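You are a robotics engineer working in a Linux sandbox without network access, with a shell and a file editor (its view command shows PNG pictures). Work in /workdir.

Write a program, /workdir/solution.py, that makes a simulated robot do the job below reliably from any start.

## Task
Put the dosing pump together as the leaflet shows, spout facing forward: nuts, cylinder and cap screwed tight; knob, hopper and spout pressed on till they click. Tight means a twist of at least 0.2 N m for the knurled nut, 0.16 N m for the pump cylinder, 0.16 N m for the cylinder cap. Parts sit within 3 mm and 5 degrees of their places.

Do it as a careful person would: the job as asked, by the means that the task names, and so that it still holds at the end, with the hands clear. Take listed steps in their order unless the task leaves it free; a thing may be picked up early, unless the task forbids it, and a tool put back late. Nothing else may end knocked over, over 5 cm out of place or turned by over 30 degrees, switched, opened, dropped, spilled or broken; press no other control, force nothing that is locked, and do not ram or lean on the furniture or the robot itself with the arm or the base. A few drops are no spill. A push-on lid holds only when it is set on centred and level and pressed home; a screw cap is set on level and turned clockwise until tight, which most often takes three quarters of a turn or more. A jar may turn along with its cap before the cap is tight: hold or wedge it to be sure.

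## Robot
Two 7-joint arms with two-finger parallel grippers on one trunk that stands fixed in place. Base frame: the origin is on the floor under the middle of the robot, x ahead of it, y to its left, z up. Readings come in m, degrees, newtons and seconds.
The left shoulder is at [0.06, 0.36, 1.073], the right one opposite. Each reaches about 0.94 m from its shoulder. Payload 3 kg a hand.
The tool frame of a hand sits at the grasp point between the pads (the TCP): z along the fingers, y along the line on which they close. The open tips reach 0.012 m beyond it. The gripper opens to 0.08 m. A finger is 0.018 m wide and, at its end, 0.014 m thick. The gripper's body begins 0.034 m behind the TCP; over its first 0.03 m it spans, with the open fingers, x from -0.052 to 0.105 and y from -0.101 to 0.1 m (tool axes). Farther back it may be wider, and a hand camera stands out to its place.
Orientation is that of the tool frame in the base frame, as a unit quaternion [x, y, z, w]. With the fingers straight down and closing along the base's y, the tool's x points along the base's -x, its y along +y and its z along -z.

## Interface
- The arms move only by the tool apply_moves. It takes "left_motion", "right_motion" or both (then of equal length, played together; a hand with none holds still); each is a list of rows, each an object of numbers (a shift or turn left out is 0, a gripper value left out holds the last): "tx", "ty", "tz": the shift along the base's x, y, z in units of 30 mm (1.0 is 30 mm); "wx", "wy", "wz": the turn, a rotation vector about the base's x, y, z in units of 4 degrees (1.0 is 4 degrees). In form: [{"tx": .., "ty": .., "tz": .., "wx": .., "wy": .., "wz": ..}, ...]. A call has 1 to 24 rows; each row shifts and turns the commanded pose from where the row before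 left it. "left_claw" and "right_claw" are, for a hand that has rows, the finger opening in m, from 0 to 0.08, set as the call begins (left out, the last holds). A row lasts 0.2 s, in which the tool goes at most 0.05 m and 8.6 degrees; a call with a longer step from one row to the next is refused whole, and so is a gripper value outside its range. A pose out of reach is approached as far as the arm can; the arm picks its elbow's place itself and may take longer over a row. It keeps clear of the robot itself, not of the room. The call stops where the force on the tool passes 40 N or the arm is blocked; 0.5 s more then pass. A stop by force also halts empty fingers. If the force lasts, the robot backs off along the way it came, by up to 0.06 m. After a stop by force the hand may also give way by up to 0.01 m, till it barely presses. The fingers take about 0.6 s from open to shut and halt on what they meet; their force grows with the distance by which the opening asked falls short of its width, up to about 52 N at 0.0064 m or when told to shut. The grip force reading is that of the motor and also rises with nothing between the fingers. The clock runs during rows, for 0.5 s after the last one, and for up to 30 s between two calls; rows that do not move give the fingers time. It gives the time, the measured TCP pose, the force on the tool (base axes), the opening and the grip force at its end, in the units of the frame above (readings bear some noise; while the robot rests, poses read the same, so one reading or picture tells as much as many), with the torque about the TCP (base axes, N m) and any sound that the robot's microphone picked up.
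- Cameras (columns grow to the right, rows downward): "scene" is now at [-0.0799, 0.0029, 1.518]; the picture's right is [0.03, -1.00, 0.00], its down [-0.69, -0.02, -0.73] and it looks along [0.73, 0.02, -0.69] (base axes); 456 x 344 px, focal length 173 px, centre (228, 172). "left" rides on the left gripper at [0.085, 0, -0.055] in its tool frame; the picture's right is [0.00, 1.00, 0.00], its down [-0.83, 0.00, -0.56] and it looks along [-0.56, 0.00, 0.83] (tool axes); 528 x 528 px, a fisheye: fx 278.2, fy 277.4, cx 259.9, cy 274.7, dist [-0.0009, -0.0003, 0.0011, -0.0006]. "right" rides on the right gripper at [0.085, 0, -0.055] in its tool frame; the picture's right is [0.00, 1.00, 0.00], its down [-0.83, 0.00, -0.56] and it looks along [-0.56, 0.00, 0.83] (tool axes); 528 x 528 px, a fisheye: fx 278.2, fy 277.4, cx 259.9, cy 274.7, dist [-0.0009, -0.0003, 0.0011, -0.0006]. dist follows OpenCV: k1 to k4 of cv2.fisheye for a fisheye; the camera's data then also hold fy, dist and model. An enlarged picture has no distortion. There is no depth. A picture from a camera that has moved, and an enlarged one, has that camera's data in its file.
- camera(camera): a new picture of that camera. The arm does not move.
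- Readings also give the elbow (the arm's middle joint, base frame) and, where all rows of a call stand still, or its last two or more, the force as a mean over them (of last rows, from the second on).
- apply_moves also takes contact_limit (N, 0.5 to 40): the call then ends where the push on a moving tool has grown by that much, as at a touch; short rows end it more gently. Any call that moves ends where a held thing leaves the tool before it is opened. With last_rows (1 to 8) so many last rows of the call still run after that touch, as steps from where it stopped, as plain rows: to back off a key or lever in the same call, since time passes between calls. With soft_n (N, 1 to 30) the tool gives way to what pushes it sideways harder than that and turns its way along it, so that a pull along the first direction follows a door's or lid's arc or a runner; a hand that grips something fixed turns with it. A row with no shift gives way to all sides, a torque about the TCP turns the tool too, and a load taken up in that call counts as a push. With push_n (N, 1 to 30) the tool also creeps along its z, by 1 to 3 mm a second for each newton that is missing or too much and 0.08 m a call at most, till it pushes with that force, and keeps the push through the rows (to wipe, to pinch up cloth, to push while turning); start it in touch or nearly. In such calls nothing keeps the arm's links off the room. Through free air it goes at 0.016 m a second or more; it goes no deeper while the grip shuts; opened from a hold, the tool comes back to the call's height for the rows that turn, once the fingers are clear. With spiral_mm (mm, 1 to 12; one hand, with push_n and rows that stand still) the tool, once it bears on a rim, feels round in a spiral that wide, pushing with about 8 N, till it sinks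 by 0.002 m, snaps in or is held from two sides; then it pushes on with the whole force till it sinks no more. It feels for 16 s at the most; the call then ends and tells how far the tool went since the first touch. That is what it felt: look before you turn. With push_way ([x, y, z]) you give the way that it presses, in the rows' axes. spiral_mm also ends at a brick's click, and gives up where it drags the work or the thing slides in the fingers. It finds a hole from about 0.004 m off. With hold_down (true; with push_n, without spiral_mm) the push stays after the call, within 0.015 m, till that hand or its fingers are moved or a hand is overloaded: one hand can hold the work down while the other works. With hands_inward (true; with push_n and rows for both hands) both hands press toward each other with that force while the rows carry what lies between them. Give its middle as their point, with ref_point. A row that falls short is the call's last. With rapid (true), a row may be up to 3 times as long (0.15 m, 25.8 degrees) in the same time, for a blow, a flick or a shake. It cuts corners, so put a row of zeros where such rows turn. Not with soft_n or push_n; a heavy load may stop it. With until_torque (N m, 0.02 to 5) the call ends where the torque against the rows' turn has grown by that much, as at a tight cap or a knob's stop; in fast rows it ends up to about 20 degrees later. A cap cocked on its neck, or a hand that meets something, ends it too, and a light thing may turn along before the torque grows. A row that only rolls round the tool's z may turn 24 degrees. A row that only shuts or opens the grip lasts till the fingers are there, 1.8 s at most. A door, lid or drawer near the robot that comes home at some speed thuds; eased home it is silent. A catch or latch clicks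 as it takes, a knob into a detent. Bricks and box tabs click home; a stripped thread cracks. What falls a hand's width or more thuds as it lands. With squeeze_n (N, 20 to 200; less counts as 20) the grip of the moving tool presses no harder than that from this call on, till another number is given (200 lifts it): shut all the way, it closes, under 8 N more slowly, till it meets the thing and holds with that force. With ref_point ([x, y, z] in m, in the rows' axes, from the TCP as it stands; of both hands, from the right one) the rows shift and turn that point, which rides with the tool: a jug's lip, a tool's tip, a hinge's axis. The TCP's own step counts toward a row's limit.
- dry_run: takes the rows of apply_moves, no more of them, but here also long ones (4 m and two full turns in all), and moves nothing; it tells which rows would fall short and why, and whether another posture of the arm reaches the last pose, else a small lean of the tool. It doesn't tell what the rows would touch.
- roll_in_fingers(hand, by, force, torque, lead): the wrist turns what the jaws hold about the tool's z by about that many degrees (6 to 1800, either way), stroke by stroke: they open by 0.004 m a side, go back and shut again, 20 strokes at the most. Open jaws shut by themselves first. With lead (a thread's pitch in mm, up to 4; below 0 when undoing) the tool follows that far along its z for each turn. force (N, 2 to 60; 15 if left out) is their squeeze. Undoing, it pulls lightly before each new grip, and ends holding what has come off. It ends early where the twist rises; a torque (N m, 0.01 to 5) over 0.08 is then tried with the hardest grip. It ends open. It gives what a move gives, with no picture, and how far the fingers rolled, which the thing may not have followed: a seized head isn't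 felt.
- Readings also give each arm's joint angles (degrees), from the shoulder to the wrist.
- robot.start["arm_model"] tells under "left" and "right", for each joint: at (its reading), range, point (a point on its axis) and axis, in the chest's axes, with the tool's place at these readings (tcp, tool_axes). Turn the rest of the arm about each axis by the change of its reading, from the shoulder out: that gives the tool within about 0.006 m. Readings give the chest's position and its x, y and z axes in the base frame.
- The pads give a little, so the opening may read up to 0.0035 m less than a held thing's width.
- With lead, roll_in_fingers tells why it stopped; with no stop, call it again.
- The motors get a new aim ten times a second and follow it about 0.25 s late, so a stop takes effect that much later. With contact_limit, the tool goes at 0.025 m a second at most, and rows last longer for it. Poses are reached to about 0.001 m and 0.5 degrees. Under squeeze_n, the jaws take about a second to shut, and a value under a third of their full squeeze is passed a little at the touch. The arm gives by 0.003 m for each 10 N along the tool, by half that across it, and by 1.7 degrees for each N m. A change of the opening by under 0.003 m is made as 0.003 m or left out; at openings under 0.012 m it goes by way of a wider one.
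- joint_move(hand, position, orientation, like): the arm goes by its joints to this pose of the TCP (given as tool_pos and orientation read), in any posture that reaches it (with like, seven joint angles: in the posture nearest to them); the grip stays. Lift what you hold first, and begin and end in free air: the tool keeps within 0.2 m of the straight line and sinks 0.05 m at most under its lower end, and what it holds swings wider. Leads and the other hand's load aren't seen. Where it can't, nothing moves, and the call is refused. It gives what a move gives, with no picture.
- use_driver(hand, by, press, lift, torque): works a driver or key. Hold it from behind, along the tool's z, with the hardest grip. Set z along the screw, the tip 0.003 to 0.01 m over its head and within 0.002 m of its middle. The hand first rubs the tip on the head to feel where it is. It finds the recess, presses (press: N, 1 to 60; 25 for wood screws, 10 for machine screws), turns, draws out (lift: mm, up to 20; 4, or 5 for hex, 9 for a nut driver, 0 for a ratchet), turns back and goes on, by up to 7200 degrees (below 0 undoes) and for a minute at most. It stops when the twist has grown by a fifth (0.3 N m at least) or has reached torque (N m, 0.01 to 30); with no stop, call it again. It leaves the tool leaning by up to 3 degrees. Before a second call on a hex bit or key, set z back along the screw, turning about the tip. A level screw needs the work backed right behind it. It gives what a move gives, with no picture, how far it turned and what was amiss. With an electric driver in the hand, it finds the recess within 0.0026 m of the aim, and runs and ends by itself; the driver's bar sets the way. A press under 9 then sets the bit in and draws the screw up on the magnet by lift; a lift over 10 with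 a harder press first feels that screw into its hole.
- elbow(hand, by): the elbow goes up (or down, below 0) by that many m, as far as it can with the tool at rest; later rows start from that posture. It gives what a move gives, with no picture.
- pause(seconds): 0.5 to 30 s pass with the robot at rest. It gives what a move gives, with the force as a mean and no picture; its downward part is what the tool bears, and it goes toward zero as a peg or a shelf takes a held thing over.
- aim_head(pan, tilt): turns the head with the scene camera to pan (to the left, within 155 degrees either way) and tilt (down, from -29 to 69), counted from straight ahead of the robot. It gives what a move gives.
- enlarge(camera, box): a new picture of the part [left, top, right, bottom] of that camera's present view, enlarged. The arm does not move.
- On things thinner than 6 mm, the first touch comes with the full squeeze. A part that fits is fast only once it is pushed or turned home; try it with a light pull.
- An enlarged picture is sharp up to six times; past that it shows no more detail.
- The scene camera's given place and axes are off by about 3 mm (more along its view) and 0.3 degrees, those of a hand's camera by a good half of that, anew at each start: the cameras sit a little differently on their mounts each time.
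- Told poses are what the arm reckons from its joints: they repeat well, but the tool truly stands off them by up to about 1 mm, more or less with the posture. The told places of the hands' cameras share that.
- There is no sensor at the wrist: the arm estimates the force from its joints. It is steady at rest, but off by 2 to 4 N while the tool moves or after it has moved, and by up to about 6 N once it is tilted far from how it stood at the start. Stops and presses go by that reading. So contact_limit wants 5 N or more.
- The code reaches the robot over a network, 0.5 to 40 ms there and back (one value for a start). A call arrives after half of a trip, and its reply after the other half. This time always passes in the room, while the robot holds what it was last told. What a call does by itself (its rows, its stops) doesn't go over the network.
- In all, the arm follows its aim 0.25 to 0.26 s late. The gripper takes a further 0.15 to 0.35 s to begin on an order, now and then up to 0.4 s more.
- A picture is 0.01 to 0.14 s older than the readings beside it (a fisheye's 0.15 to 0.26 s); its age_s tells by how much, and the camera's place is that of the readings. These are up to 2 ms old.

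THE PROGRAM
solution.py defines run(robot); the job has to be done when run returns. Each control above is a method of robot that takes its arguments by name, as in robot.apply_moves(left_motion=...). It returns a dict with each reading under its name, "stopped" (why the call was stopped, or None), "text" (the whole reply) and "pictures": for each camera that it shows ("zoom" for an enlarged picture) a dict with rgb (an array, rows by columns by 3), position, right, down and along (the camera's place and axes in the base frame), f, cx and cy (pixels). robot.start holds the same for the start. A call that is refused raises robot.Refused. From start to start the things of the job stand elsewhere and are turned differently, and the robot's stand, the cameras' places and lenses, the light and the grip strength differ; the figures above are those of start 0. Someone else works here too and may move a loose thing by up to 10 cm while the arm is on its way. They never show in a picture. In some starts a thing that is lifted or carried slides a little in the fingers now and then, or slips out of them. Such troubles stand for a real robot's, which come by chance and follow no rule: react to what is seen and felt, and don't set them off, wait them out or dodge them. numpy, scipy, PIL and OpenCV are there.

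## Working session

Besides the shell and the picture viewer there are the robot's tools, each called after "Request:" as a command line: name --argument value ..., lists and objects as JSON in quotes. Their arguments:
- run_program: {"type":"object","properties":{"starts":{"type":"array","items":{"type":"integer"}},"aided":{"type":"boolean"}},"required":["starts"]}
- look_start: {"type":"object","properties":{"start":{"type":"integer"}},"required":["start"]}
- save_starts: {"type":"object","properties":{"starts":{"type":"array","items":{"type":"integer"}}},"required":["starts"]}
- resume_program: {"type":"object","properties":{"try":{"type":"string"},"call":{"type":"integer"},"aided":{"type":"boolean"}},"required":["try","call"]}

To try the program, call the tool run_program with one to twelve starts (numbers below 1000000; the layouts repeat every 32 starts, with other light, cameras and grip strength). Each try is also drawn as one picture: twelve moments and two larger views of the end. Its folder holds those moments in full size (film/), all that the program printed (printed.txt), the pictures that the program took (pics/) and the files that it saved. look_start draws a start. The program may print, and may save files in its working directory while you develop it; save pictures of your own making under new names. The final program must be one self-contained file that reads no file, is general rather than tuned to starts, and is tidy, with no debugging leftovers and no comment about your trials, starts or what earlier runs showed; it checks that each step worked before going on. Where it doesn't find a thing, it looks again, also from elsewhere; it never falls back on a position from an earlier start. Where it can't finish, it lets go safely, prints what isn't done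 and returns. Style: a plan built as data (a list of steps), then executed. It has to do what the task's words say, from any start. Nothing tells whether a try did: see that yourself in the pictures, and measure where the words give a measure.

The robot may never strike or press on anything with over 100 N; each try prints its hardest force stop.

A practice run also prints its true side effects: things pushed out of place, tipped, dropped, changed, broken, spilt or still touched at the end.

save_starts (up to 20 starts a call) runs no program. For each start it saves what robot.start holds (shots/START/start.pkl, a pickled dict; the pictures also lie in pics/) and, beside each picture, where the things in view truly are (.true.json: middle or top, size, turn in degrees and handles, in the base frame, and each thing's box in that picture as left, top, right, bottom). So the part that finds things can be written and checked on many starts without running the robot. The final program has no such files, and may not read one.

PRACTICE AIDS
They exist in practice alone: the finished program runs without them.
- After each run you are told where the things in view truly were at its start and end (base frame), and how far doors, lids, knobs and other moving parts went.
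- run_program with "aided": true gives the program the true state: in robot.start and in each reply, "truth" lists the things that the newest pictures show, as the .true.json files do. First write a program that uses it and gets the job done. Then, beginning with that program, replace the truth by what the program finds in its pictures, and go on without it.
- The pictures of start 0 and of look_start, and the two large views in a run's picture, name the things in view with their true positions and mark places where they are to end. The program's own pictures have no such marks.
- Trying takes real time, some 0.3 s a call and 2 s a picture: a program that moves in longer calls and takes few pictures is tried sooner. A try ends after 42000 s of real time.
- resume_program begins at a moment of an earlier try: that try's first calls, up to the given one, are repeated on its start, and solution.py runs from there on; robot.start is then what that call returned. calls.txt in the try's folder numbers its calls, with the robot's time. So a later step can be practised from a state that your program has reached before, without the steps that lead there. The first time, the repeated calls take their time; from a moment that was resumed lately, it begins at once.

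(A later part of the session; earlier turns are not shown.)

```bash
cd /workdir && cat dev/p1_vision.py
```

```text
"""Assembles the dosing pump: the plan is the list PLAN at the end, run() works through it."""
from dataclasses import dataclass

import cv2
import numpy as np
from scipy.spatial.transform import Rotation, Slerp

MM = 1e-3
TABLE = 0.740
TRAY = TABLE + 5 * MM
UP = np.array([0.0, 0.0, 1.0])


# ---------------------------------------------------------------- frames

def frame(position=(0, 0, 0), rotation=None):
    pose = np.eye(4)
    pose[:3, 3] = position
    if rotation is not None:
        pose[:3, :3] = rotation
    return pose


def turn(axis, degrees):
    return Rotation.from_euler(axis, degrees, degrees=True).as_matrix()


def upright(position, yaw=0.0):
    return frame(position, turn("z", yaw))


def twist(step):
    """The pose made by a shift (m) and a rotation vector (degrees)."""
    return frame(step[:3], cv2.Rodrigues(np.radians(np.asarray(step[3:], float)))[0])


def moved(pose, points):
    return np.asarray(points, float) @ pose[:3, :3].T + pose[:3, 3]


def inverse(pose):
    return frame(-pose[:3, :3].T @ pose[:3, 3], pose[:3, :3].T)


def place_of(pose):
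    return pose[:3, 3].copy()


def yaw_of(pose):
    return float(np.degrees(np.arctan2(pose[1, 0], pose[0, 0])))


def tilt_of(pose):
    return float(np.degrees(np.arccos(np.clip(pose[2, 2], -1, 1))))


def wrapped(degrees, period=360.0):
    return (degrees + period / 2) % period - period / 2


def apart(a, b):
    """The level distance of two points."""
    return float(np.hypot(a[0] - b[0], a[1] - b[1]))


def circle(count):
    angles = (np.arange(count) + 0.5) * 2 * np.pi / count
    return np.stack([np.cos(angles), np.sin(angles), 0 * angles], 1)


# ---------------------------------------------------------------- pictures

class Picture:
    """A camera picture, scaled so that the table top is white, and where it was taken from."""

    def __init__(self, data, pose=None, white=(185.0, 175.0, 165.0)):
        u, _, vt = np.linalg.svd(np.array([data["right"], data["down"], data["along"]]).T)
        self.pose = frame(data["position"], u @ vt) if pose is None else pose
        self.focal = np.array([data["f"], data.get("fy", data["f"])])
        self.centre = np.array([data["cx"], data["cy"]]) - 0.5
        self.dist = data.get("dist") if data.get("model") == "fisheye" else None
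        rgb = np.asarray(data["rgb"], np.float32) / np.float32(white)
        self.rgb = cv2.GaussianBlur(rgb, (0, 0), 0.7)

    @property
    def eye(self):
        return self.pose[:3, 3]

    def project(self, points, pose=None):
        pose = self.pose if pose is None else pose
        local = (points - pose[:3, 3]) @ pose[:3, :3]
        if self.dist is None:
            scale = 1 / np.maximum(local[..., 2], 1e-4)
        else:
            radius = np.hypot(local[..., 0], local[..., 1]) + 1e-12
            angle = np.arctan2(radius, local[..., 2])
            scale = angle * np.polyval([*self.dist[::-1], 1], angle ** 2) / radius
        return self.centre + self.focal * local[..., :2] * scale[..., None]

    def shows(self, pixels, border=3):
        size = np.array(self.rgb.shape[1::-1])
        inside = ((pixels > border) & (pixels < size - 1 - border)).all(-1)
        if self.dist is not None:
            inside &= np.linalg.norm((pixels - self.centre) / self.focal, axis=-1) < 1.0
        return inside

    def sample(self, pixels):
        pixels = np.clip(pixels, -10, 2000).astype(np.float32)
        return cv2.remap(self.rgb, pixels[..., 0], pixels[..., 1], cv2.INTER_LINEAR,
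                         borderMode=cv2.BORDER_REPLICATE)

    def plan(self, xs, ys, height):
        """The level plane at this height seen from above (rows along x), and where it shows."""
        grid = np.stack(np.broadcast_arrays(xs[:, None], ys[None, :], height), -1)
        pixels = self.project(grid)
        return self.sample(pixels), self.shows(pixels)


# Hue and its tolerance (degrees), then the ranges of saturation and of value.
COLOURS = {
    "teal": (192, 16, (0.09, 0.7), (0.25, 0.95)),
    "navy": (228, 16, (0.14, 0.4), (0.2, 0.85)),
    "white": (0, 999, (0.0, 0.1), (0.95, 2.0)),
    "grey": (0, 999, (0.0, 0.12), (0.6, 2.0)),
    "table": (0, 999, (0.0, 0.07), (0.75, 1.3)),
    "slate": (0, 999, (0.0, 0.1), (0.0, 0.85)),
    "black": (0, 999, (0.0, 1.0), (0.0, 0.36)),
    "red": (-3, 11, (0.28, 1.0), (0.3, 2.0)),
    "scarlet": (8, 9, (0.45, 1.0), (0.5, 2.0)),
    "orange": (24, 9, (0.22, 1.0), (0.4, 2.0)),
    "brass": (40, 9, (0.15, 1.0), (0.5, 2.0)),
    "green": (137, 18, (0.25, 1.0), (0.08, 1.3)),
    "blue": (218, 12, (0.42, 1.0), (0.3, 2.0)),
}


def likeness(rgb, colours):
    """How well pixels agree with a named colour, or with one of several ("brass or white"), from 0 to 1."""
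    hsv = cv2.cvtColor(np.ascontiguousarray(rgb, np.float32), cv2.COLOR_RGB2HSV)
    misfits = []
    for colour in colours.split(" or "):
        hue, tolerance, saturations, values = COLOURS[colour]
        misfits.append((wrapped(hsv[..., 0] - hue) / tolerance) ** 4
                       + ((hsv[..., 1] - np.clip(hsv[..., 1], *saturations)) / 0.04) ** 2
                       + ((hsv[..., 2] - np.clip(hsv[..., 2], *values)) / 0.1) ** 2)
    return np.exp(-0.5 * np.min(misfits, 0)).astype(np.float32)


# ---------------------------------------------------------------- shapes (sizes in mm)
# edges(eye) gives points on the edges that face the eye and the way each edge runs there;
# contains(points) tells which points lie inside, so that one shape can hide another.

class Lathe:
    """A turned solid; its profile of (radius, height) runs from below round the outside."""

    def __init__(self, profile, at=(0, 0, 0), rotation=None):
        self.profile = np.array(profile, float) * MM
        self.pose = frame(np.array(at) * MM, rotation)
        self.back = inverse(self.pose)
        run = np.diff(self.profile, axis=0)
        self.lengths = np.linalg.norm(run, axis=1)
        self.normals = run[:, ::-1] * [1, -1] / self.lengths[:, None]
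        self.cell = 0.2 * MM
        corners = np.round(self.profile / self.cell).astype(np.int32)
        mask = np.zeros(corners.max(0)[::-1] + 4, np.uint8)
        cv2.fillPoly(mask, [corners], 1)
        self.mask = cv2.erode(mask, np.ones((3, 3), np.uint8)) > 0

    def contains(self, points):
        local = moved(self.back, points)
        row = np.round(local[..., 2] / self.cell).astype(int)
        column = np.round(np.hypot(local[..., 0], local[..., 1]) / self.cell).astype(int)
        rows, columns = self.mask.shape
        return (row > 0) & self.mask[np.clip(row, 0, rows - 1), np.minimum(column, columns - 1)]

    def edges(self, eye):
        eye = moved(self.back, eye)
        ring = circle(48)
        points, ways = [np.zeros((0, 3))], [np.zeros((0, 3))]
        facing = [n[0] * (ring @ eye - r) + n[1] * (eye[2] - z) > 0
                  for n, (r, z) in zip(self.normals, self.profile)]
        for i in range(1, len(self.profile) - 1):
            before, after = self.normals[i - 1], self.normals[i]
            if before[0] * after[1] - before[1] * after[0] < 0:
                continue
            seen = facing[i - 1] | facing[i]
            points.append(ring[seen] * self.profile[i, 0] + UP * self.profile[i, 1])
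            ways.append(np.cross(UP, ring[seen]))
        for n, start, end, length in zip(self.normals, self.profile, self.profile[1:], self.lengths):
            if n[0] < 0.05:
                continue
            cosine = (start[0] - n[1] * (eye[2] - start[1]) / n[0]) / (np.hypot(*eye[:2]) + 1e-9)
            if abs(cosine) >= 1:
                continue
            count = int(np.ceil(length / (2.5 * MM)))
            along = start + (end - start) * ((np.arange(count) + 0.5) / count)[:, None]
            for side in (-1, 1):
                angle = np.arctan2(eye[1], eye[0]) + side * np.arccos(cosine)
                axes = np.array([[np.cos(angle), np.sin(angle), 0], UP])
                points.append(along @ axes)
                ways.append(np.tile((end - start) @ axes / length, (count, 1)))
        return moved(self.pose, np.vstack(points)), np.vstack(ways) @ self.pose[:3, :3].T


class Ball:
    """A polished ball: its edges are its outline and the line along which it mirrors the horizon."""

    def __init__(self, radius):
        self.radius = radius * MM

    def contains(self, points):
        return np.linalg.norm(points - UP * self.radius, axis=-1) < 0.95 * self.radius

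    def edges(self, eye):
        sight = eye - UP * self.radius
        share, sight = self.radius / np.linalg.norm(sight), sight / np.linalg.norm(sight)
        rim = share * sight + circle(32)[:, :2] @ np.linalg.svd(sight[None])[2][1:] * np.sqrt(1 - share ** 2)
        horizon = sight + circle(32) - 0.1 * UP
        loops = [rim, horizon / np.linalg.norm(horizon, axis=1, keepdims=True)]
        ways = np.vstack([np.roll(loop, 1, 0) - np.roll(loop, -1, 0) for loop in loops])
        return (UP + np.vstack(loops)) * self.radius, ways / np.linalg.norm(ways, axis=1, keepdims=True)


class Slab:
    """A box, or with no height a painted patch; of a box only the outline counts as edges."""

    def __init__(self, size, at=(0, 0, 0)):
        self.size, self.at = np.array(size) * MM, np.array(at) * MM

    def contains(self, points):
        return (np.abs(points - self.at - UP * self.size[2] / 2) < self.size / 2 - 0.3 * MM).all(-1)

    def edges(self, eye):
        points, ways = [], []
        for out, way in ((0, 1), (1, 0)):
            count = int(self.size[way] / (4 * MM))
            for side in (-1, 1):
                line = np.zeros((count, 3))
                line[:, way] = ((np.arange(count) + 0.5) / count - 0.5) * (self.size[way] - 2 * MM)
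                line[:, out] = side * self.size[out] / 2
                if side * (eye - self.at)[out] < self.size[out] / 2 + 2 * MM:
                    line[:, 2] = self.size[2]
                points.append(line + self.at)
                ways.append(np.tile(np.eye(3)[way], (count, 1)))
        return np.vstack(points), np.vstack(ways)


class Rim:
    """The mouth of a hole, or a painted circle, in a level face."""

    def __init__(self, diameter, at):
        self.radius, self.at = diameter * MM / 2, np.array(at) * MM

    def contains(self, points):
        return np.zeros(points.shape[:-1], bool)

    def edges(self, eye):
        ring = circle(int(np.clip(self.radius * 2 * np.pi / (2 * MM), 20, 40)))
        return self.at + ring * self.radius, np.cross(UP, ring)


class Lines:
    """Straight marks, each given by its two ends."""

    def __init__(self, ends):
        self.ends = np.array(ends, float) * MM

    def contains(self, points):
        return np.zeros(points.shape[:-1], bool)

    def edges(self, eye):
        start, run = self.ends[:, None, 0], self.ends[:, None, 1] - self.ends[:, None, 0]
        points = start + run * np.linspace(0.1, 0.9, 8)[None, :, None]
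        ways = np.broadcast_to(run / np.linalg.norm(run, axis=-1, keepdims=True), points.shape)
        return points.reshape(-1, 3), ways.reshape(-1, 3)


class Placed:
    """A shape, or a whole model, at a pose."""

    def __init__(self, shape, pose):
        self.shape, self.pose, self.back = shape, pose, inverse(pose)

    def contains(self, points):
        return self.shape.contains(moved(self.back, points))

    def edges(self, eye):
        points, ways = self.shape.edges(moved(self.back, eye))
        return moved(self.pose, points), ways @ self.pose[:3, :3].T


def dots(colour, radius, at):
    return colour, (circle(12) * radius + at) * MM


def stripes(colour, length, offsets, height):
    xs = np.linspace(-length / 2, length / 2, 15)
    return colour, np.array([(x, y, height) for x in xs for y in offsets]) * MM


@dataclass(eq=False)
class Model:
    """How a kind of part looks. Its origin is the middle of its foot; sizes are in m."""
    shapes: list
    paint: list          # colours and points that bear them
    face: float          # height of the level face by which it is first found
    height: float
    breadth: float       # how far it reaches from its x axis
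    length: float = 0.0  # of a flat part, along its x
    period: float = 0.0  # the turn after which it looks the same; 0 if it is round

    def box(self, pose, margin):
        """The corners of a box round it."""
        x, y = max(self.length / 2, self.breadth) + margin, self.breadth + margin
        return moved(pose, [(a, b, c) for a in (-x, x) for b in (-y, y) for c in (0, self.height)])

    def edges(self, eye):
        found = [shape.edges(eye) for shape in self.shapes]
        return np.vstack([f[0] for f in found]), np.vstack([f[1] for f in found])

    def contains(self, points):
        inside = np.zeros(points.shape[:-1], bool)
        near = (points[..., 2] > 0) & (points[..., 2] < self.height) & (np.abs(points[..., 1]) < self.breadth)
        near &= np.abs(points[..., 0]) < max(self.length / 2, self.breadth)
        if near.any():
            inside[near] = np.any([shape.contains(points[near]) for shape in self.shapes], 0)
        return inside


STUD, PORT = 93, 55


def plate(height, rims, paint, period):
    holes = [Rim(diameter, (x, 0, height)) for x, diameter in rims + [(-STUD, 9.2), (STUD, 9.2)]]
    return Model([Slab((216, 48, height))] + holes, paint, height * MM, height * MM, 24 * MM, 216 * MM, period)


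def turned(profile, paint, face, *marks):
    radius, height = np.max(profile, 0) * MM
    return Model([Lathe(profile), *marks], paint, face * MM, height, radius)


STUD_PROFILE = [(0, 0), (4, 0), (4, 64), (3, 65), (0, 65)]
POCKETS = [(-PORT, 24.6), (0, 11.6), (PORT, 24.6)]
MODELS = {
    "stand": Model([Slab((240, 120, 14))] + [Slab((42, 22, 0), (u, -43.5, 14)) for u in (-PORT, PORT)]
                   + [Lathe(STUD_PROFILE, (u, 0, 14)) for u in (-STUD, STUD)],
                   [stripes("teal", 220, (-20, 20, 50), 14), dots("green", 9, (-PORT, -44, 14)),
                    dots("orange", 9, (PORT, -44, 14))], 14 * MM, 79 * MM, 60 * MM, 240 * MM, 360),
    "block": plate(30, POCKETS, [stripes("white", 200, (-18, 18), 30)], 180),
    "gasket": plate(3, POCKETS, [stripes("scarlet", 200, (-18, 18), 3)], 180),
    "cover": plate(20, [(-PORT, 36), (-PORT, 18.2), (-PORT, 16.4), (0, 24.4), (PORT, 32), (PORT, 14.2), (PORT, 12.4)],
                   [stripes("grey", 200, (-21, 21), 20), dots("green", 14, (-PORT, 0, 20)),
                    dots("orange", 12, (PORT, 0, 20))], 360),
    "seat": turned([(0, 0), (10.5, 0), (12, 1.5), (11.8, 23.8), (9.7, 24), (8.5, 22.8), (8.5, 6), (0, 6)],
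                   [dots("blue", 10.5, (0, 0, 24))], 24),
    "ball": Model([Ball(8)], [dots("grey", 3, (0, 0, 16)), dots("navy", 11.5, (0, 0, 6))], 11 * MM, 16 * MM, 8 * MM),
    "nut": turned([(0, 0), (9, 0), (9, 5), (12.3, 5), (13.7, 6.5), (13.7, 16.5), (12.3, 18), (4.3, 18), (4.3, 1), (0, 1)],
                  [dots("brass or white", 9, (0, 0, 18))], 18),
    "cylinder": turned([(0, 10), (17, 10), (16.8, 75.8), (14.4, 76), (12.9, 74.5), (12.9, 14), (0, 14)],
                       [dots("black", 6, (0, 0, 76)), dots("grey", 15.5, (0, 0, 76))], 76,
                       *[Rim(34.2, (0, 0, z)) for z in range(25, 60, 8)]),
    "piston": turned([(0, 0), (11.5, 0), (12.5, 1), (12.5, 16), (5, 16), (4.8, 91.8), (3.5, 92), (3.5, 99), (2.5, 100),
                      (0, 100)], [dots("white", 9, (0, 0, 16))], 16),
    "cap": turned([(0, 0), (20.8, 0), (20.7, 15.9), (5.6, 16), (5.6, 1), (0, 1)],
                  [dots("black or slate", 13, (0, 0, 16)), dots("black", 2.5, (0, 0, 16))], 16),
    "knob": turned([(0, 0), (13, 0), (13, 18), (9, 22), (0, 22)],
                   [dots("red", 6, (0, 0, 22)), dots("red", 13.2, (0, 0, 13))], 20),
    "hopper": turned([(0, 10), (11, 10), (11, 34), (28, 60), (28, 92), (26, 92), (26, 61), (0, 35)],
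                     [dots("green", 18, (0, 0, 92))], 92),
    "spout": Model([Lathe([(0, 10), (10, 10), (10, 42), (8, 44), (0, 44)]),
                    Lathe([(3.1, 10), (3.1, 39)], (0, 0, 34.3), turn("x", 90))],
                   [dots("orange", 5, (0, 0, 44)), dots("orange", 1, (0, 0, 44))], 43 * MM, 44 * MM, 10 * MM, 0, 360),
}


def fingertips(width):
    """The outlines of the two pads as the hand's camera sees them, in the tool's frame."""
    outline = [((8.95, -5.4), (8.95, 9.6)), ((1, 9.6), (8.95, 9.6)), ((1, -5.4), (8.95, -5.4))]
    marks = [[(9, side * (width / 2 / MM + y), z) for y, z in ends] for side in (-1, 1) for ends in outline]
    return Model([Lines(marks)], [], 0.0, 0.0, 0.0)


# ---------------------------------------------------------------- finding and measuring

SIGHT_STEPS = np.r_[1:12:1.0, 12:40:2.0, 40:150:4.0] * MM


@dataclass
class Sighting:
    pose: np.ndarray
    support: float   # share of the model's edges that the picture bears out
    colour: float    # how well its colours agree

    @property
    def score(self):
        return self.support * min(1.0, self.colour / 0.6)


def in_sight(picture, model, pose, points, hidden):
    """Which of the model's points the picture shows, with neither the model nor anything else before them."""
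    shown = picture.shows(picture.project(moved(pose, points)))
    sight = moved(inverse(pose), picture.eye) - points[shown]
    sight /= np.linalg.norm(sight, axis=1, keepdims=True)
    rays = points[shown, None] + sight[:, None] * SIGHT_STEPS[None, :, None]
    blocked = model.contains(rays)
    if hidden is not None:
        blocked |= hidden(moved(pose, rays))
    shown[shown] = ~blocked.any(1)
    return shown


def outline(picture, model, pose, hidden):
    """The points of the model's edges that the picture shows, and the way each edge runs there."""
    points, ways = model.edges(moved(inverse(pose), picture.eye))
    shown = in_sight(picture, model, pose, points, hidden)
    return points[shown], ways[shown]


def edges_in(picture, pose, points, ways):
    """The pixels of edge points, the edges' normals there and the pixels per m."""
    pixels = picture.project(moved(pose, points))
    runs = picture.project(moved(pose, points + 0.1 * MM * ways)) - pixels
    normals = runs[:, ::-1] * [1, -1] / (np.linalg.norm(runs, axis=1, keepdims=True) + 1e-9)
    return pixels, normals, picture.focal[0] / np.linalg.norm(moved(pose, points) - picture.eye, axis=1)


def contrast_across(picture, pixels, normals, offsets):
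    """How fast the colour changes across each edge point, at each offset (pixels) from it."""
    line = pixels[:, None] + normals[:, None] * offsets[None, :, None]
    aside = (normals[:, ::-1] * [1, -1])[:, None]
    colours = sum(picture.sample(line + step * aside) for step in (-1.2, 0, 1.2)) / 3
    return np.linalg.norm(np.gradient(colours, offsets, axis=1), axis=-1)


def best_shift(picture, pixels, normals, reach):
    """The shift of the whole outline (pixels) that lays it on the most contrast."""
    step = max(1.0, reach / 14)
    steps = np.arange(-np.ceil(reach / step), np.ceil(reach / step) + 1) * step
    shifts = np.stack(np.meshgrid(steps, steps), -1).reshape(-1, 2)
    lines = pixels[None] + shifts[:, None]
    gap = normals * max(1.0, 0.7 * step)
    contrast = np.linalg.norm(picture.sample(lines + gap) - picture.sample(lines - gap), axis=-1)
    return shifts[np.argmax((contrast / (contrast + 0.15)).mean(1))]


def match_edges(picture, pose, points, ways, reach, slide):
    """For each edge point of a model, the nearest clear edge in the picture."""
    pixels, normals, scale = edges_in(picture, pose, points, ways)
    if slide:
        pixels = pixels + best_shift(picture, pixels, normals, slide * np.median(scale))
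    window = max(2.0, reach * np.median(scale))
    offsets = np.arange(-np.ceil(window) - 1, np.ceil(window) + 1.1, 0.5)
    contrast = contrast_across(picture, pixels, normals, offsets)
    left, middle, right = contrast[:, :-2], contrast[:, 1:-1], contrast[:, 2:]
    peaks = np.where((middle >= left) & (middle > right), middle, 0)
    best = np.argmax(peaks * np.exp(-(offsets[1:-1] / window) ** 2), 1)
    left, middle, right, peak = (a[np.arange(len(best)), best] for a in (left, middle, right, peaks))
    found = offsets[best + 1] + 0.25 * (right - left) / np.maximum(2 * middle - left - right, 1e-6) * (peak > 0)
    weight = np.clip((peak - 0.015) / 0.05, 0, 1)
    return pixels + normals * found[:, None], normals, scale, weight


def colour_agreement(picture, model, pose, hidden):
    marks = []
    for colour, points in model.paint:
        points = points[in_sight(picture, model, pose, points, hidden)]
        if len(points) >= 3:
            marks.append(likeness(picture.sample(picture.project(moved(pose, points))[None]), colour).mean())
    return float(np.mean(marks) + np.min(marks)) / 2 if marks else 0.0


def standing(model):
    """How far a part that stands level may be from its guess: shifts (m) and turns (degrees)."""
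    return np.array([10 * MM, 10 * MM, (0.3 if model.length else 0.03) * MM, 0.02, 0.02, 5 if model.period else 1e-3])


def fit(picture, model, guess, spread=None, slide=3 * MM, hidden=None):
    """Moves the guess till the model's edges lie on the picture's; spread tells how far it may be off."""
    spread = standing(model) if spread is None else np.asarray(spread, float)
    values = np.zeros(6)
    for index, reach in enumerate(np.array([1.5, 1.5, 1.0, 0.6, 0.4]) * MM):
        pose = guess @ twist(values * spread)
        if index < 2:
            points, ways = outline(picture, model, pose, hidden)
            if len(points) < 12:
                return Sighting(guess, 0.0, 0.0)
        pixels, normals, scale, weight = match_edges(picture, pose, points, ways, reach, slide if index == 0 else 0)
        grain = np.maximum(0.3 * MM, 0.6 / scale)

        def misses(trial):
            return ((picture.project(moved(guess @ twist(trial * spread), points)) - pixels) * normals).sum(1) / scale

        miss, trust = misses(values), weight
        slopes = np.stack([misses(values + step) - miss for step in 1e-3 * np.eye(6)], 1) / 1e-3
        for _ in range(4):
            weighted = slopes.T * trust / grain ** 2
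            values = values - np.linalg.solve(weighted @ slopes + np.eye(6), weighted @ miss + values)
            miss = misses(values)
            trust = weight / (1 + (miss / np.maximum(0.4 * reach, 0.6 * grain)) ** 2) ** 2
    pose = guess @ twist(values * spread)
    support = float((weight * np.exp(-0.5 * (miss / grain) ** 2)).mean())
    return Sighting(pose, support, colour_agreement(picture, model, pose, hidden))


def guesses(picture, model, area, foot, yaws, count):
    """The likeliest upright poses within area (x and y ranges), by the model's top face in a plan view."""
    cell = 2.5 * MM if model.length else 1.0 * MM
    half = int((max(model.length / 2 + 25 * MM, model.breadth) + 6 * MM) / cell)
    xs, ys = (np.arange(low - half * cell, high + (half + 1) * cell, cell) for low, high in area)
    plan, shown = picture.plan(xs, ys, foot + model.face)
    plan = cv2.GaussianBlur(plan, (0, 0), 0.7)
    gx, gy = np.gradient(plan, axis=(0, 1))
    xx, yy, xy = (gx * gx).sum(-1), (gy * gy).sum(-1), (gx * gy).sum(-1)
    fields = [(xx - yy) / (xx + yy + 0.003), 2 * xy / (xx + yy + 0.003)]
    fields += [likeness(plan, colour) for colour, _ in model.paint]
    fields = [np.float32(f * shown) for f in fields]
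    points, ways = model.edges(UP * 10)
    level = (np.abs(points[:, 2] - model.face) < 3.5 * MM) & (np.abs(ways[:, 2]) < 0.1)
    points, ways = points[level], ways[level]

    def matched(values, spots, weights):
        kernel = np.zeros((2 * half + 1, 2 * half + 1), np.float32)
        np.add.at(kernel, tuple((np.round(spots[:, :2] / cell).astype(int) + half).T), weights / len(spots))
        return cv2.filter2D(values, -1, kernel)[half:-half, half:-half]

    scores = []
    for yaw in yaws:
        rotation = turn("z", yaw)
        double = 2 * (np.arctan2(ways[:, 1], ways[:, 0]) + np.radians(yaw + 90))
        spots = points @ rotation.T
        outline = matched(fields[0], spots, np.cos(double)) + matched(fields[1], spots, np.sin(double))
        colours = [matched(f, marks @ rotation.T, 1.0) for f, (_, marks) in zip(fields[2:], model.paint)]
        scores.append(np.maximum(outline, 0) * (0.05 + np.mean(colours, 0) + np.min(colours, 0)) / 2)
    best, which = np.max(scores, 0), np.argmax(scores, 0)
    found = []
    for _ in range(count):
        i, j = np.unravel_index(np.argmax(best), best.shape)
        if best[i, j] < 0.03:
            break
        found.append(upright((xs[i + half], ys[j + half], foot), yaws[which[i, j]]))
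        cv2.circle(best, (int(j), int(i)), int(model.breadth / cell), 0, -1)
    return found


def detect(picture, model, area, foot, yaws=None, count=3, hidden=None):
    """The sightings of a model that stands upright within area, best first."""
    if yaws is None:
        yaws = np.arange(0, model.period, 4.0) if model.length else [0.0]
    found = [fit(picture, model, guess, hidden=hidden) for guess in guesses(picture, model, area, foot, yaws, count)]
    return sorted(found, key=lambda sighting: -sighting.score)
```

```bash
cd /workdir && cat dev/p2_arm.py && cat dev/x0.py
```

```text
# ---------------------------------------------------------------- the arms

DOWN = np.diag([-1.0, 1.0, -1.0])
ROW_KEYS = ("tx", "ty", "tz", "wx", "wy", "wz")


def pointing(yaw, lean=0.0):
    """The tool's rotation with the fingers down, leaning by lean toward the bearing yaw."""
    return turn("z", yaw) @ turn("y", -lean) @ DOWN


def raised(pose, height):
    return frame(UP * height) @ pose


def difference(start, end):
    """The shift (m) and the rotation vector (degrees), in base axes, from one pose to another."""
    return end[:3, 3] - start[:3, 3], np.degrees(Rotation.from_matrix(end[:3, :3] @ start[:3, :3].T).as_rotvec())


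class Hand:
    """One arm with its gripper and camera."""

    def __init__(self, robot, side):
        self.robot, self.side = robot, side
        self.shoulder = np.array([0.06, 0.36 if side == "left" else -0.36, 1.073])
        self.white = (185.0, 175.0, 165.0)
        self.read(robot.start)
        self.aim = self.pose.copy()
        self.lens = Picture(robot.start["pictures"][side])
        self.camera = inverse(self.pose) @ self.lens.pose

    def read(self, reply):
        rotation = Rotation.from_quat(reply[f"{self.side}_orientation"]).as_matrix()
        self.pose = frame(reply[f"{self.side}_tool_pos"], rotation)
        self.force = np.array(reply[f"{self.side}_force"])
        self.width = reply[f"{self.side}_width"]
        self.reply = reply
        return reply

    def rows(self, poses, stride, swing):
        rows, start = [], self.aim
        for end in poses:
            shift, rotation = difference(start, end)
            count = max(1, int(np.ceil(max(np.linalg.norm(shift) / stride, np.linalg.norm(rotation) / swing))))
            rows += [dict(zip(ROW_KEYS, (np.r_[shift / 0.03, rotation / 4] / count).tolist()))] * count
            start = end
        return rows

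    def move(self, *poses, claw=None, stride=0.035, swing=8.0, still=0, **options):
        """Goes through the poses on straight lines; tells why it was stopped, if it was."""
        rows = self.rows(poses, stride, swing) + [{}] * still
        if claw is not None:
            options[f"{self.side}_claw"] = float(claw)
        for first in range(0, len(rows), 24):
            reply = self.read(self.robot.apply_moves(**{f"{self.side}_motion": rows[first:first + 24]}, **options))
            if reply["stopped"]:
                self.aim = self.pose.copy()
                return reply["stopped"]
        if poses:
            self.aim = poses[-1].copy()
        return None

    def view(self):
        """The camera's whole view."""
        data = self.last_picture = self.robot.camera(camera=self.side)["pictures"][self.side]
        return Picture(data, self.pose @ self.camera, self.white)

    def closeup(self, points, least=88):
        """An enlarged picture that takes in these points."""
        pixels = self.lens.project(np.atleast_2d(points), self.pose @ self.camera)
        low, high = pixels.min(0), pixels.max(0)
        half = float(np.clip((high - low).max() / 2, least / 2, 190))
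        middle = np.clip((low + high) / 2, half + 1, 527 - half)
        box = [int(round(v)) for v in (*(middle - half), *(middle + half))]
        data = self.last_picture = self.robot.enlarge(camera=self.side, box=box)["pictures"]["zoom"]
        return Picture(data, self.pose @ self.camera, self.white)

    def calibrate(self):
        """Finds how the camera sits on the hand from where it shows the open fingertips."""
        picture = self.closeup(moved(self.pose, [(0.009, y, z) for y in (-0.06, 0.06) for z in (-0.01, 0.015)]))
        seen = fit(picture, fingertips(self.width), self.pose, [3 * MM] * 3 + [0.15] * 3, slide=6 * MM)
        self.camera = inverse(seen.pose) @ picture.pose
        return seen

    def hides(self, points):
        """Which points lie within the fingers or the palm."""
        x, y, z = np.moveaxis(moved(inverse(self.pose), points), -1, 0)
        depth = np.abs(y) - self.width / 2
        fingers = (np.abs(x) < 0.011) & (z < 0.013) & (depth > -0.0005) & (depth < 0.016 + 0.3 * (0.012 - z))
        return fingers | ((np.abs(x) < 0.023) & (np.abs(y) < 0.103) & (z < -0.033))


import pickle, os, sys, time
sys.path.insert(0,'/workdir/tools')
np.set_printoptions(precision=4,suppress=True,linewidth=200)
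def white_of(d):
    p=Picture(d,white=(1,1,1)); im,ok=p.plan(np.arange(.58,.9,.004),p.eye[1]+np.arange(-.3,.3,.004),TABLE)
    im=im[ok]; L=im.sum(1); return np.median(im[L>np.median(L)],0)
def say(h,tag=''):
    r=h.reply
    extra=[l for l in r['text'].split('\n') if not l.startswith(('t:','left_','right_','left joints','right joints','chest','head'))]
    s,w=difference(h.aim,h.pose)
    print(tag,'p',h.pose[:3,3],'e',(s*1e3).round(1).tolist(),'F',h.force.tolist(),'w',h.width,*[e.split(';')[0][:150] for e in extra])
def show(tag,s):
    print(tag,'at',s.pose[:3,3],'yaw %.2f tilt %.2f sup %.2f col %.2f'%(yaw_of(s.pose),tilt_of(s.pose),s.support,s.colour))
NPIC=[0]
def keep(p,items,tag,hidden=None):
    im=np.clip(p.rgb*175,0,255).astype(np.uint8).copy()
    pickle.dump(dict(pose=p.pose,focal=p.focal,centre=p.centre,dist=p.dist,rgb=p.rgb.astype(np.float16),items=[x[1] for x in items],hand=getattr(hidden,'state',None)),open(f'v{NPIC[0]+1:02d}_{tag}.pkl','wb'))
    for m,pose in items:
        for q in p.project(moved(pose,outline(p,m,pose,hidden)[0])): cv2.circle(im,tuple(np.round(q).astype(int).tolist()),1,(255,0,255),-1)
    NPIC[0]+=1
    cv2.imwrite(f'v{NPIC[0]:02d}_{tag}.png',im[:,:,::-1])
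def box_of(model,pose,margin=.008):
    a=max(model.length/2,model.breadth)+margin; b=model.breadth+margin
    return moved(pose,[(x,y,z) for x in (-a,a) for y in (-b,b) for z in (0,model.height)])
def truth(robot,name):
    return [t for t in robot.camera(camera='scene')['truth'] if name in t['name']]
def save(S,L,R,name):
    for h in (L,R): S[h.side]=dict(white=h.white,aim=h.aim,camera=h.camera,lens=h.lens.__dict__)
    pickle.dump(S,open('/workdir/data/'+name+'.pkl','wb'))
def hands(robot,name=None):
    if name is None: return {},Hand(robot,'left'),Hand(robot,'right')
    S=pickle.load(open('/workdir/data/'+name+'.pkl','rb'))
    out=[]
    for side in ('left','right'):
        h=Hand.__new__(Hand); h.robot,h.side=robot,side
        h.shoulder=np.array([0.06,0.36 if side=='left' else -0.36,1.073]); h.__dict__.update(S[side]); h.lens=Picture.__new__(Picture); h.lens.__dict__.update(S[side]['lens']); out.append(h)
    r=robot.pause(seconds=.5)
    for h in out: h.read(r)
    return S,*out
def calibrate(h,model,pose,yaws,zs):
    pics=[]
    for yaw,z in zip(yaws,zs):
        h.move(frame([*pose[:2,3],z],pointing(yaw)),still=2)
        pics.append(h.closeup(box_of(model,pose)))
    s=fit(pics,model,pose,spread=np.array([.01,.01,.0003,.05,.05,5]),slide=.005,mount_spread=[.002]*3+[.2]*3,hidden=None)
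    h.mount=s.mount; show('cal',s); print(' mount',s.mount)
    keep(pics[-1],[(model,s.pose)],'cal')
    return s.pose
def measure(h,model,pose,tag,spread=None,slide=.004,hidden=None):
    hid=h.hides if hidden is None else (lambda p:h.hides(p)|hidden(p))
    hid=(lambda f:lambda p:f(p))(hid); hid.state=(h.pose,h.width)
    p=h.closeup(box_of(model,pose)); s=fit(p,model,pose,spread=spread,slide=slide,hidden=hid)
    show(tag,s); keep(p,[(model,s.pose)],tag,hid); return s.pose
def inhand(h,model,grip,tag):
    pose=h.pose@grip
    sp=np.array([.003,.0005,.003,.3,3,.5]) if model.length else np.array([.002,.0005,.002,.3,1.5,1e-3])
    pose=measure(h,model,pose,tag,spread=sp,slide=.002)
    g=inverse(h.pose)@pose; s,w=difference(grip,g); print('   grip change',(s*1e3).round(1),w.round(1)); return g
def align(h,goal,tag=''):
    h.move(goal,stride=.01,still=1)
    for i in range(2):
        s,w=difference(h.pose,goal)
        if np.hypot(*s[:2])<.0004: break
        h.move(frame([s[0],s[1],0])@h.aim,still=1)
    s,w=difference(goal,h.pose); print(tag,'aligned',(s*1e3).round(1),w.round(1))
def pick(h,pose,z,yaw,opening,squeeze=30,lean=0):
    g=frame([*pose[:2,3],z],pointing(yaw,lean))
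    h.move(raised(g,.03),claw=opening); h.move(g,contact_limit=8); say(h,'down')
    h.move(claw=0,still=2,squeeze_n=squeeze); say(h,'shut')
    grip=inverse(h.pose)@pose
    return grip

def find(h,name,near,r=.025,foot=.745):
    m=MODELS[name]; p=h.closeup(box_of(m,upright([near[0],near[1],foot]),.025))
    s=detect(p,m,((near[0]-r,near[0]+r),(near[1]-r,near[1]+r)),foot,hidden=h.hides,count=2)[0]
    show(name,s); keep(p,[(m,s.pose)],name,h.hides); return s.pose
def plate_on(L,S,name,foot,z,squeeze,flip=False):
    m=MODELS[name]; b=S[name]; y=wrapped(yaw_of(b),180); b=upright(b[:3,3],yaw_of(b))
    if flip: y-=180
    L.move(raised(L.aim,.06),frame([*b[:2,3],.95],pointing(-80)),frame([*b[:2,3],.90],pointing(y)),claw=.07,still=2)
    b=measure(L,m,b,name)
    grip=pick(L,b,z,y,.07,squeeze)
    L.move(raised(L.aim,.11),still=2)
    st=S['stand']; ty=yaw_of(st)-(0 if flip else 180)
    goal=upright([*st[:2,3],foot],ty)
    L.move(raised(goal,.84-foot)@inverse(grip),still=2)
    grip=inhand(L,m,grip,'held')
    align(L,raised(goal,.824-foot)@inverse(grip))
    L.move(raised(L.aim,foot-.824-.005),contact_limit=16,stride=.005); say(L,'down'); print((L.pose@grip)[:3,3])
    return grip,goal
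def roll(h,**k):
    t0=h.reply['t']; r=h.read(h.robot.roll_in_fingers(hand=h.side,**k)); h.aim=h.pose.copy()
    print('roll',k,'dt %.1f'%(r['t']-t0),h.pose[:3,3],'yaw %.0f'%yaw_of(h.pose@frame(rotation=DOWN)),'w',h.width,h.force,[l for l in r['text'].split('\n') if not l.startswith(('t:','left_','right_','left joints','right joints','chest','head'))])
def tru(robot,n,cam='right'): return [(t['centre'],t['yaw'],t['tilt']) for t in robot.camera(camera=cam)['truth'] if n in t['name']]
def cam_c(h):
    d=h.last_picture
    print(' c',((inverse(h.pose)@frame(d['position']))[:3,3]*1e3-[85,0,-55]).round(1),'yaw %.0f'%yaw_of(h.pose@frame(rotation=DOWN)),h.pose[:3,3])
def spin(h,deg,step=24,**k):
    n=int(np.ceil(abs(deg)/step)); t0=h.reply['t']
    rows=[{}]+[{'wz':-deg/n/4}]*n
    r=h.read(h.robot.apply_moves(**{h.side+'_motion':rows},**k))
    h.aim=h.pose.copy() if r['stopped'] else frame(h.aim[:3,3],turn('z',-deg)@h.aim[:3,:3])
    print('spin',deg,'dt %.1f'%(r['t']-t0),h.pose[:3,3],'q7',r[h.side+'_joint angles'][6],'F',h.force,'T',r[h.side+'_wrist_torque'],'w',h.width,(r['stopped'] or '')[:90])
```

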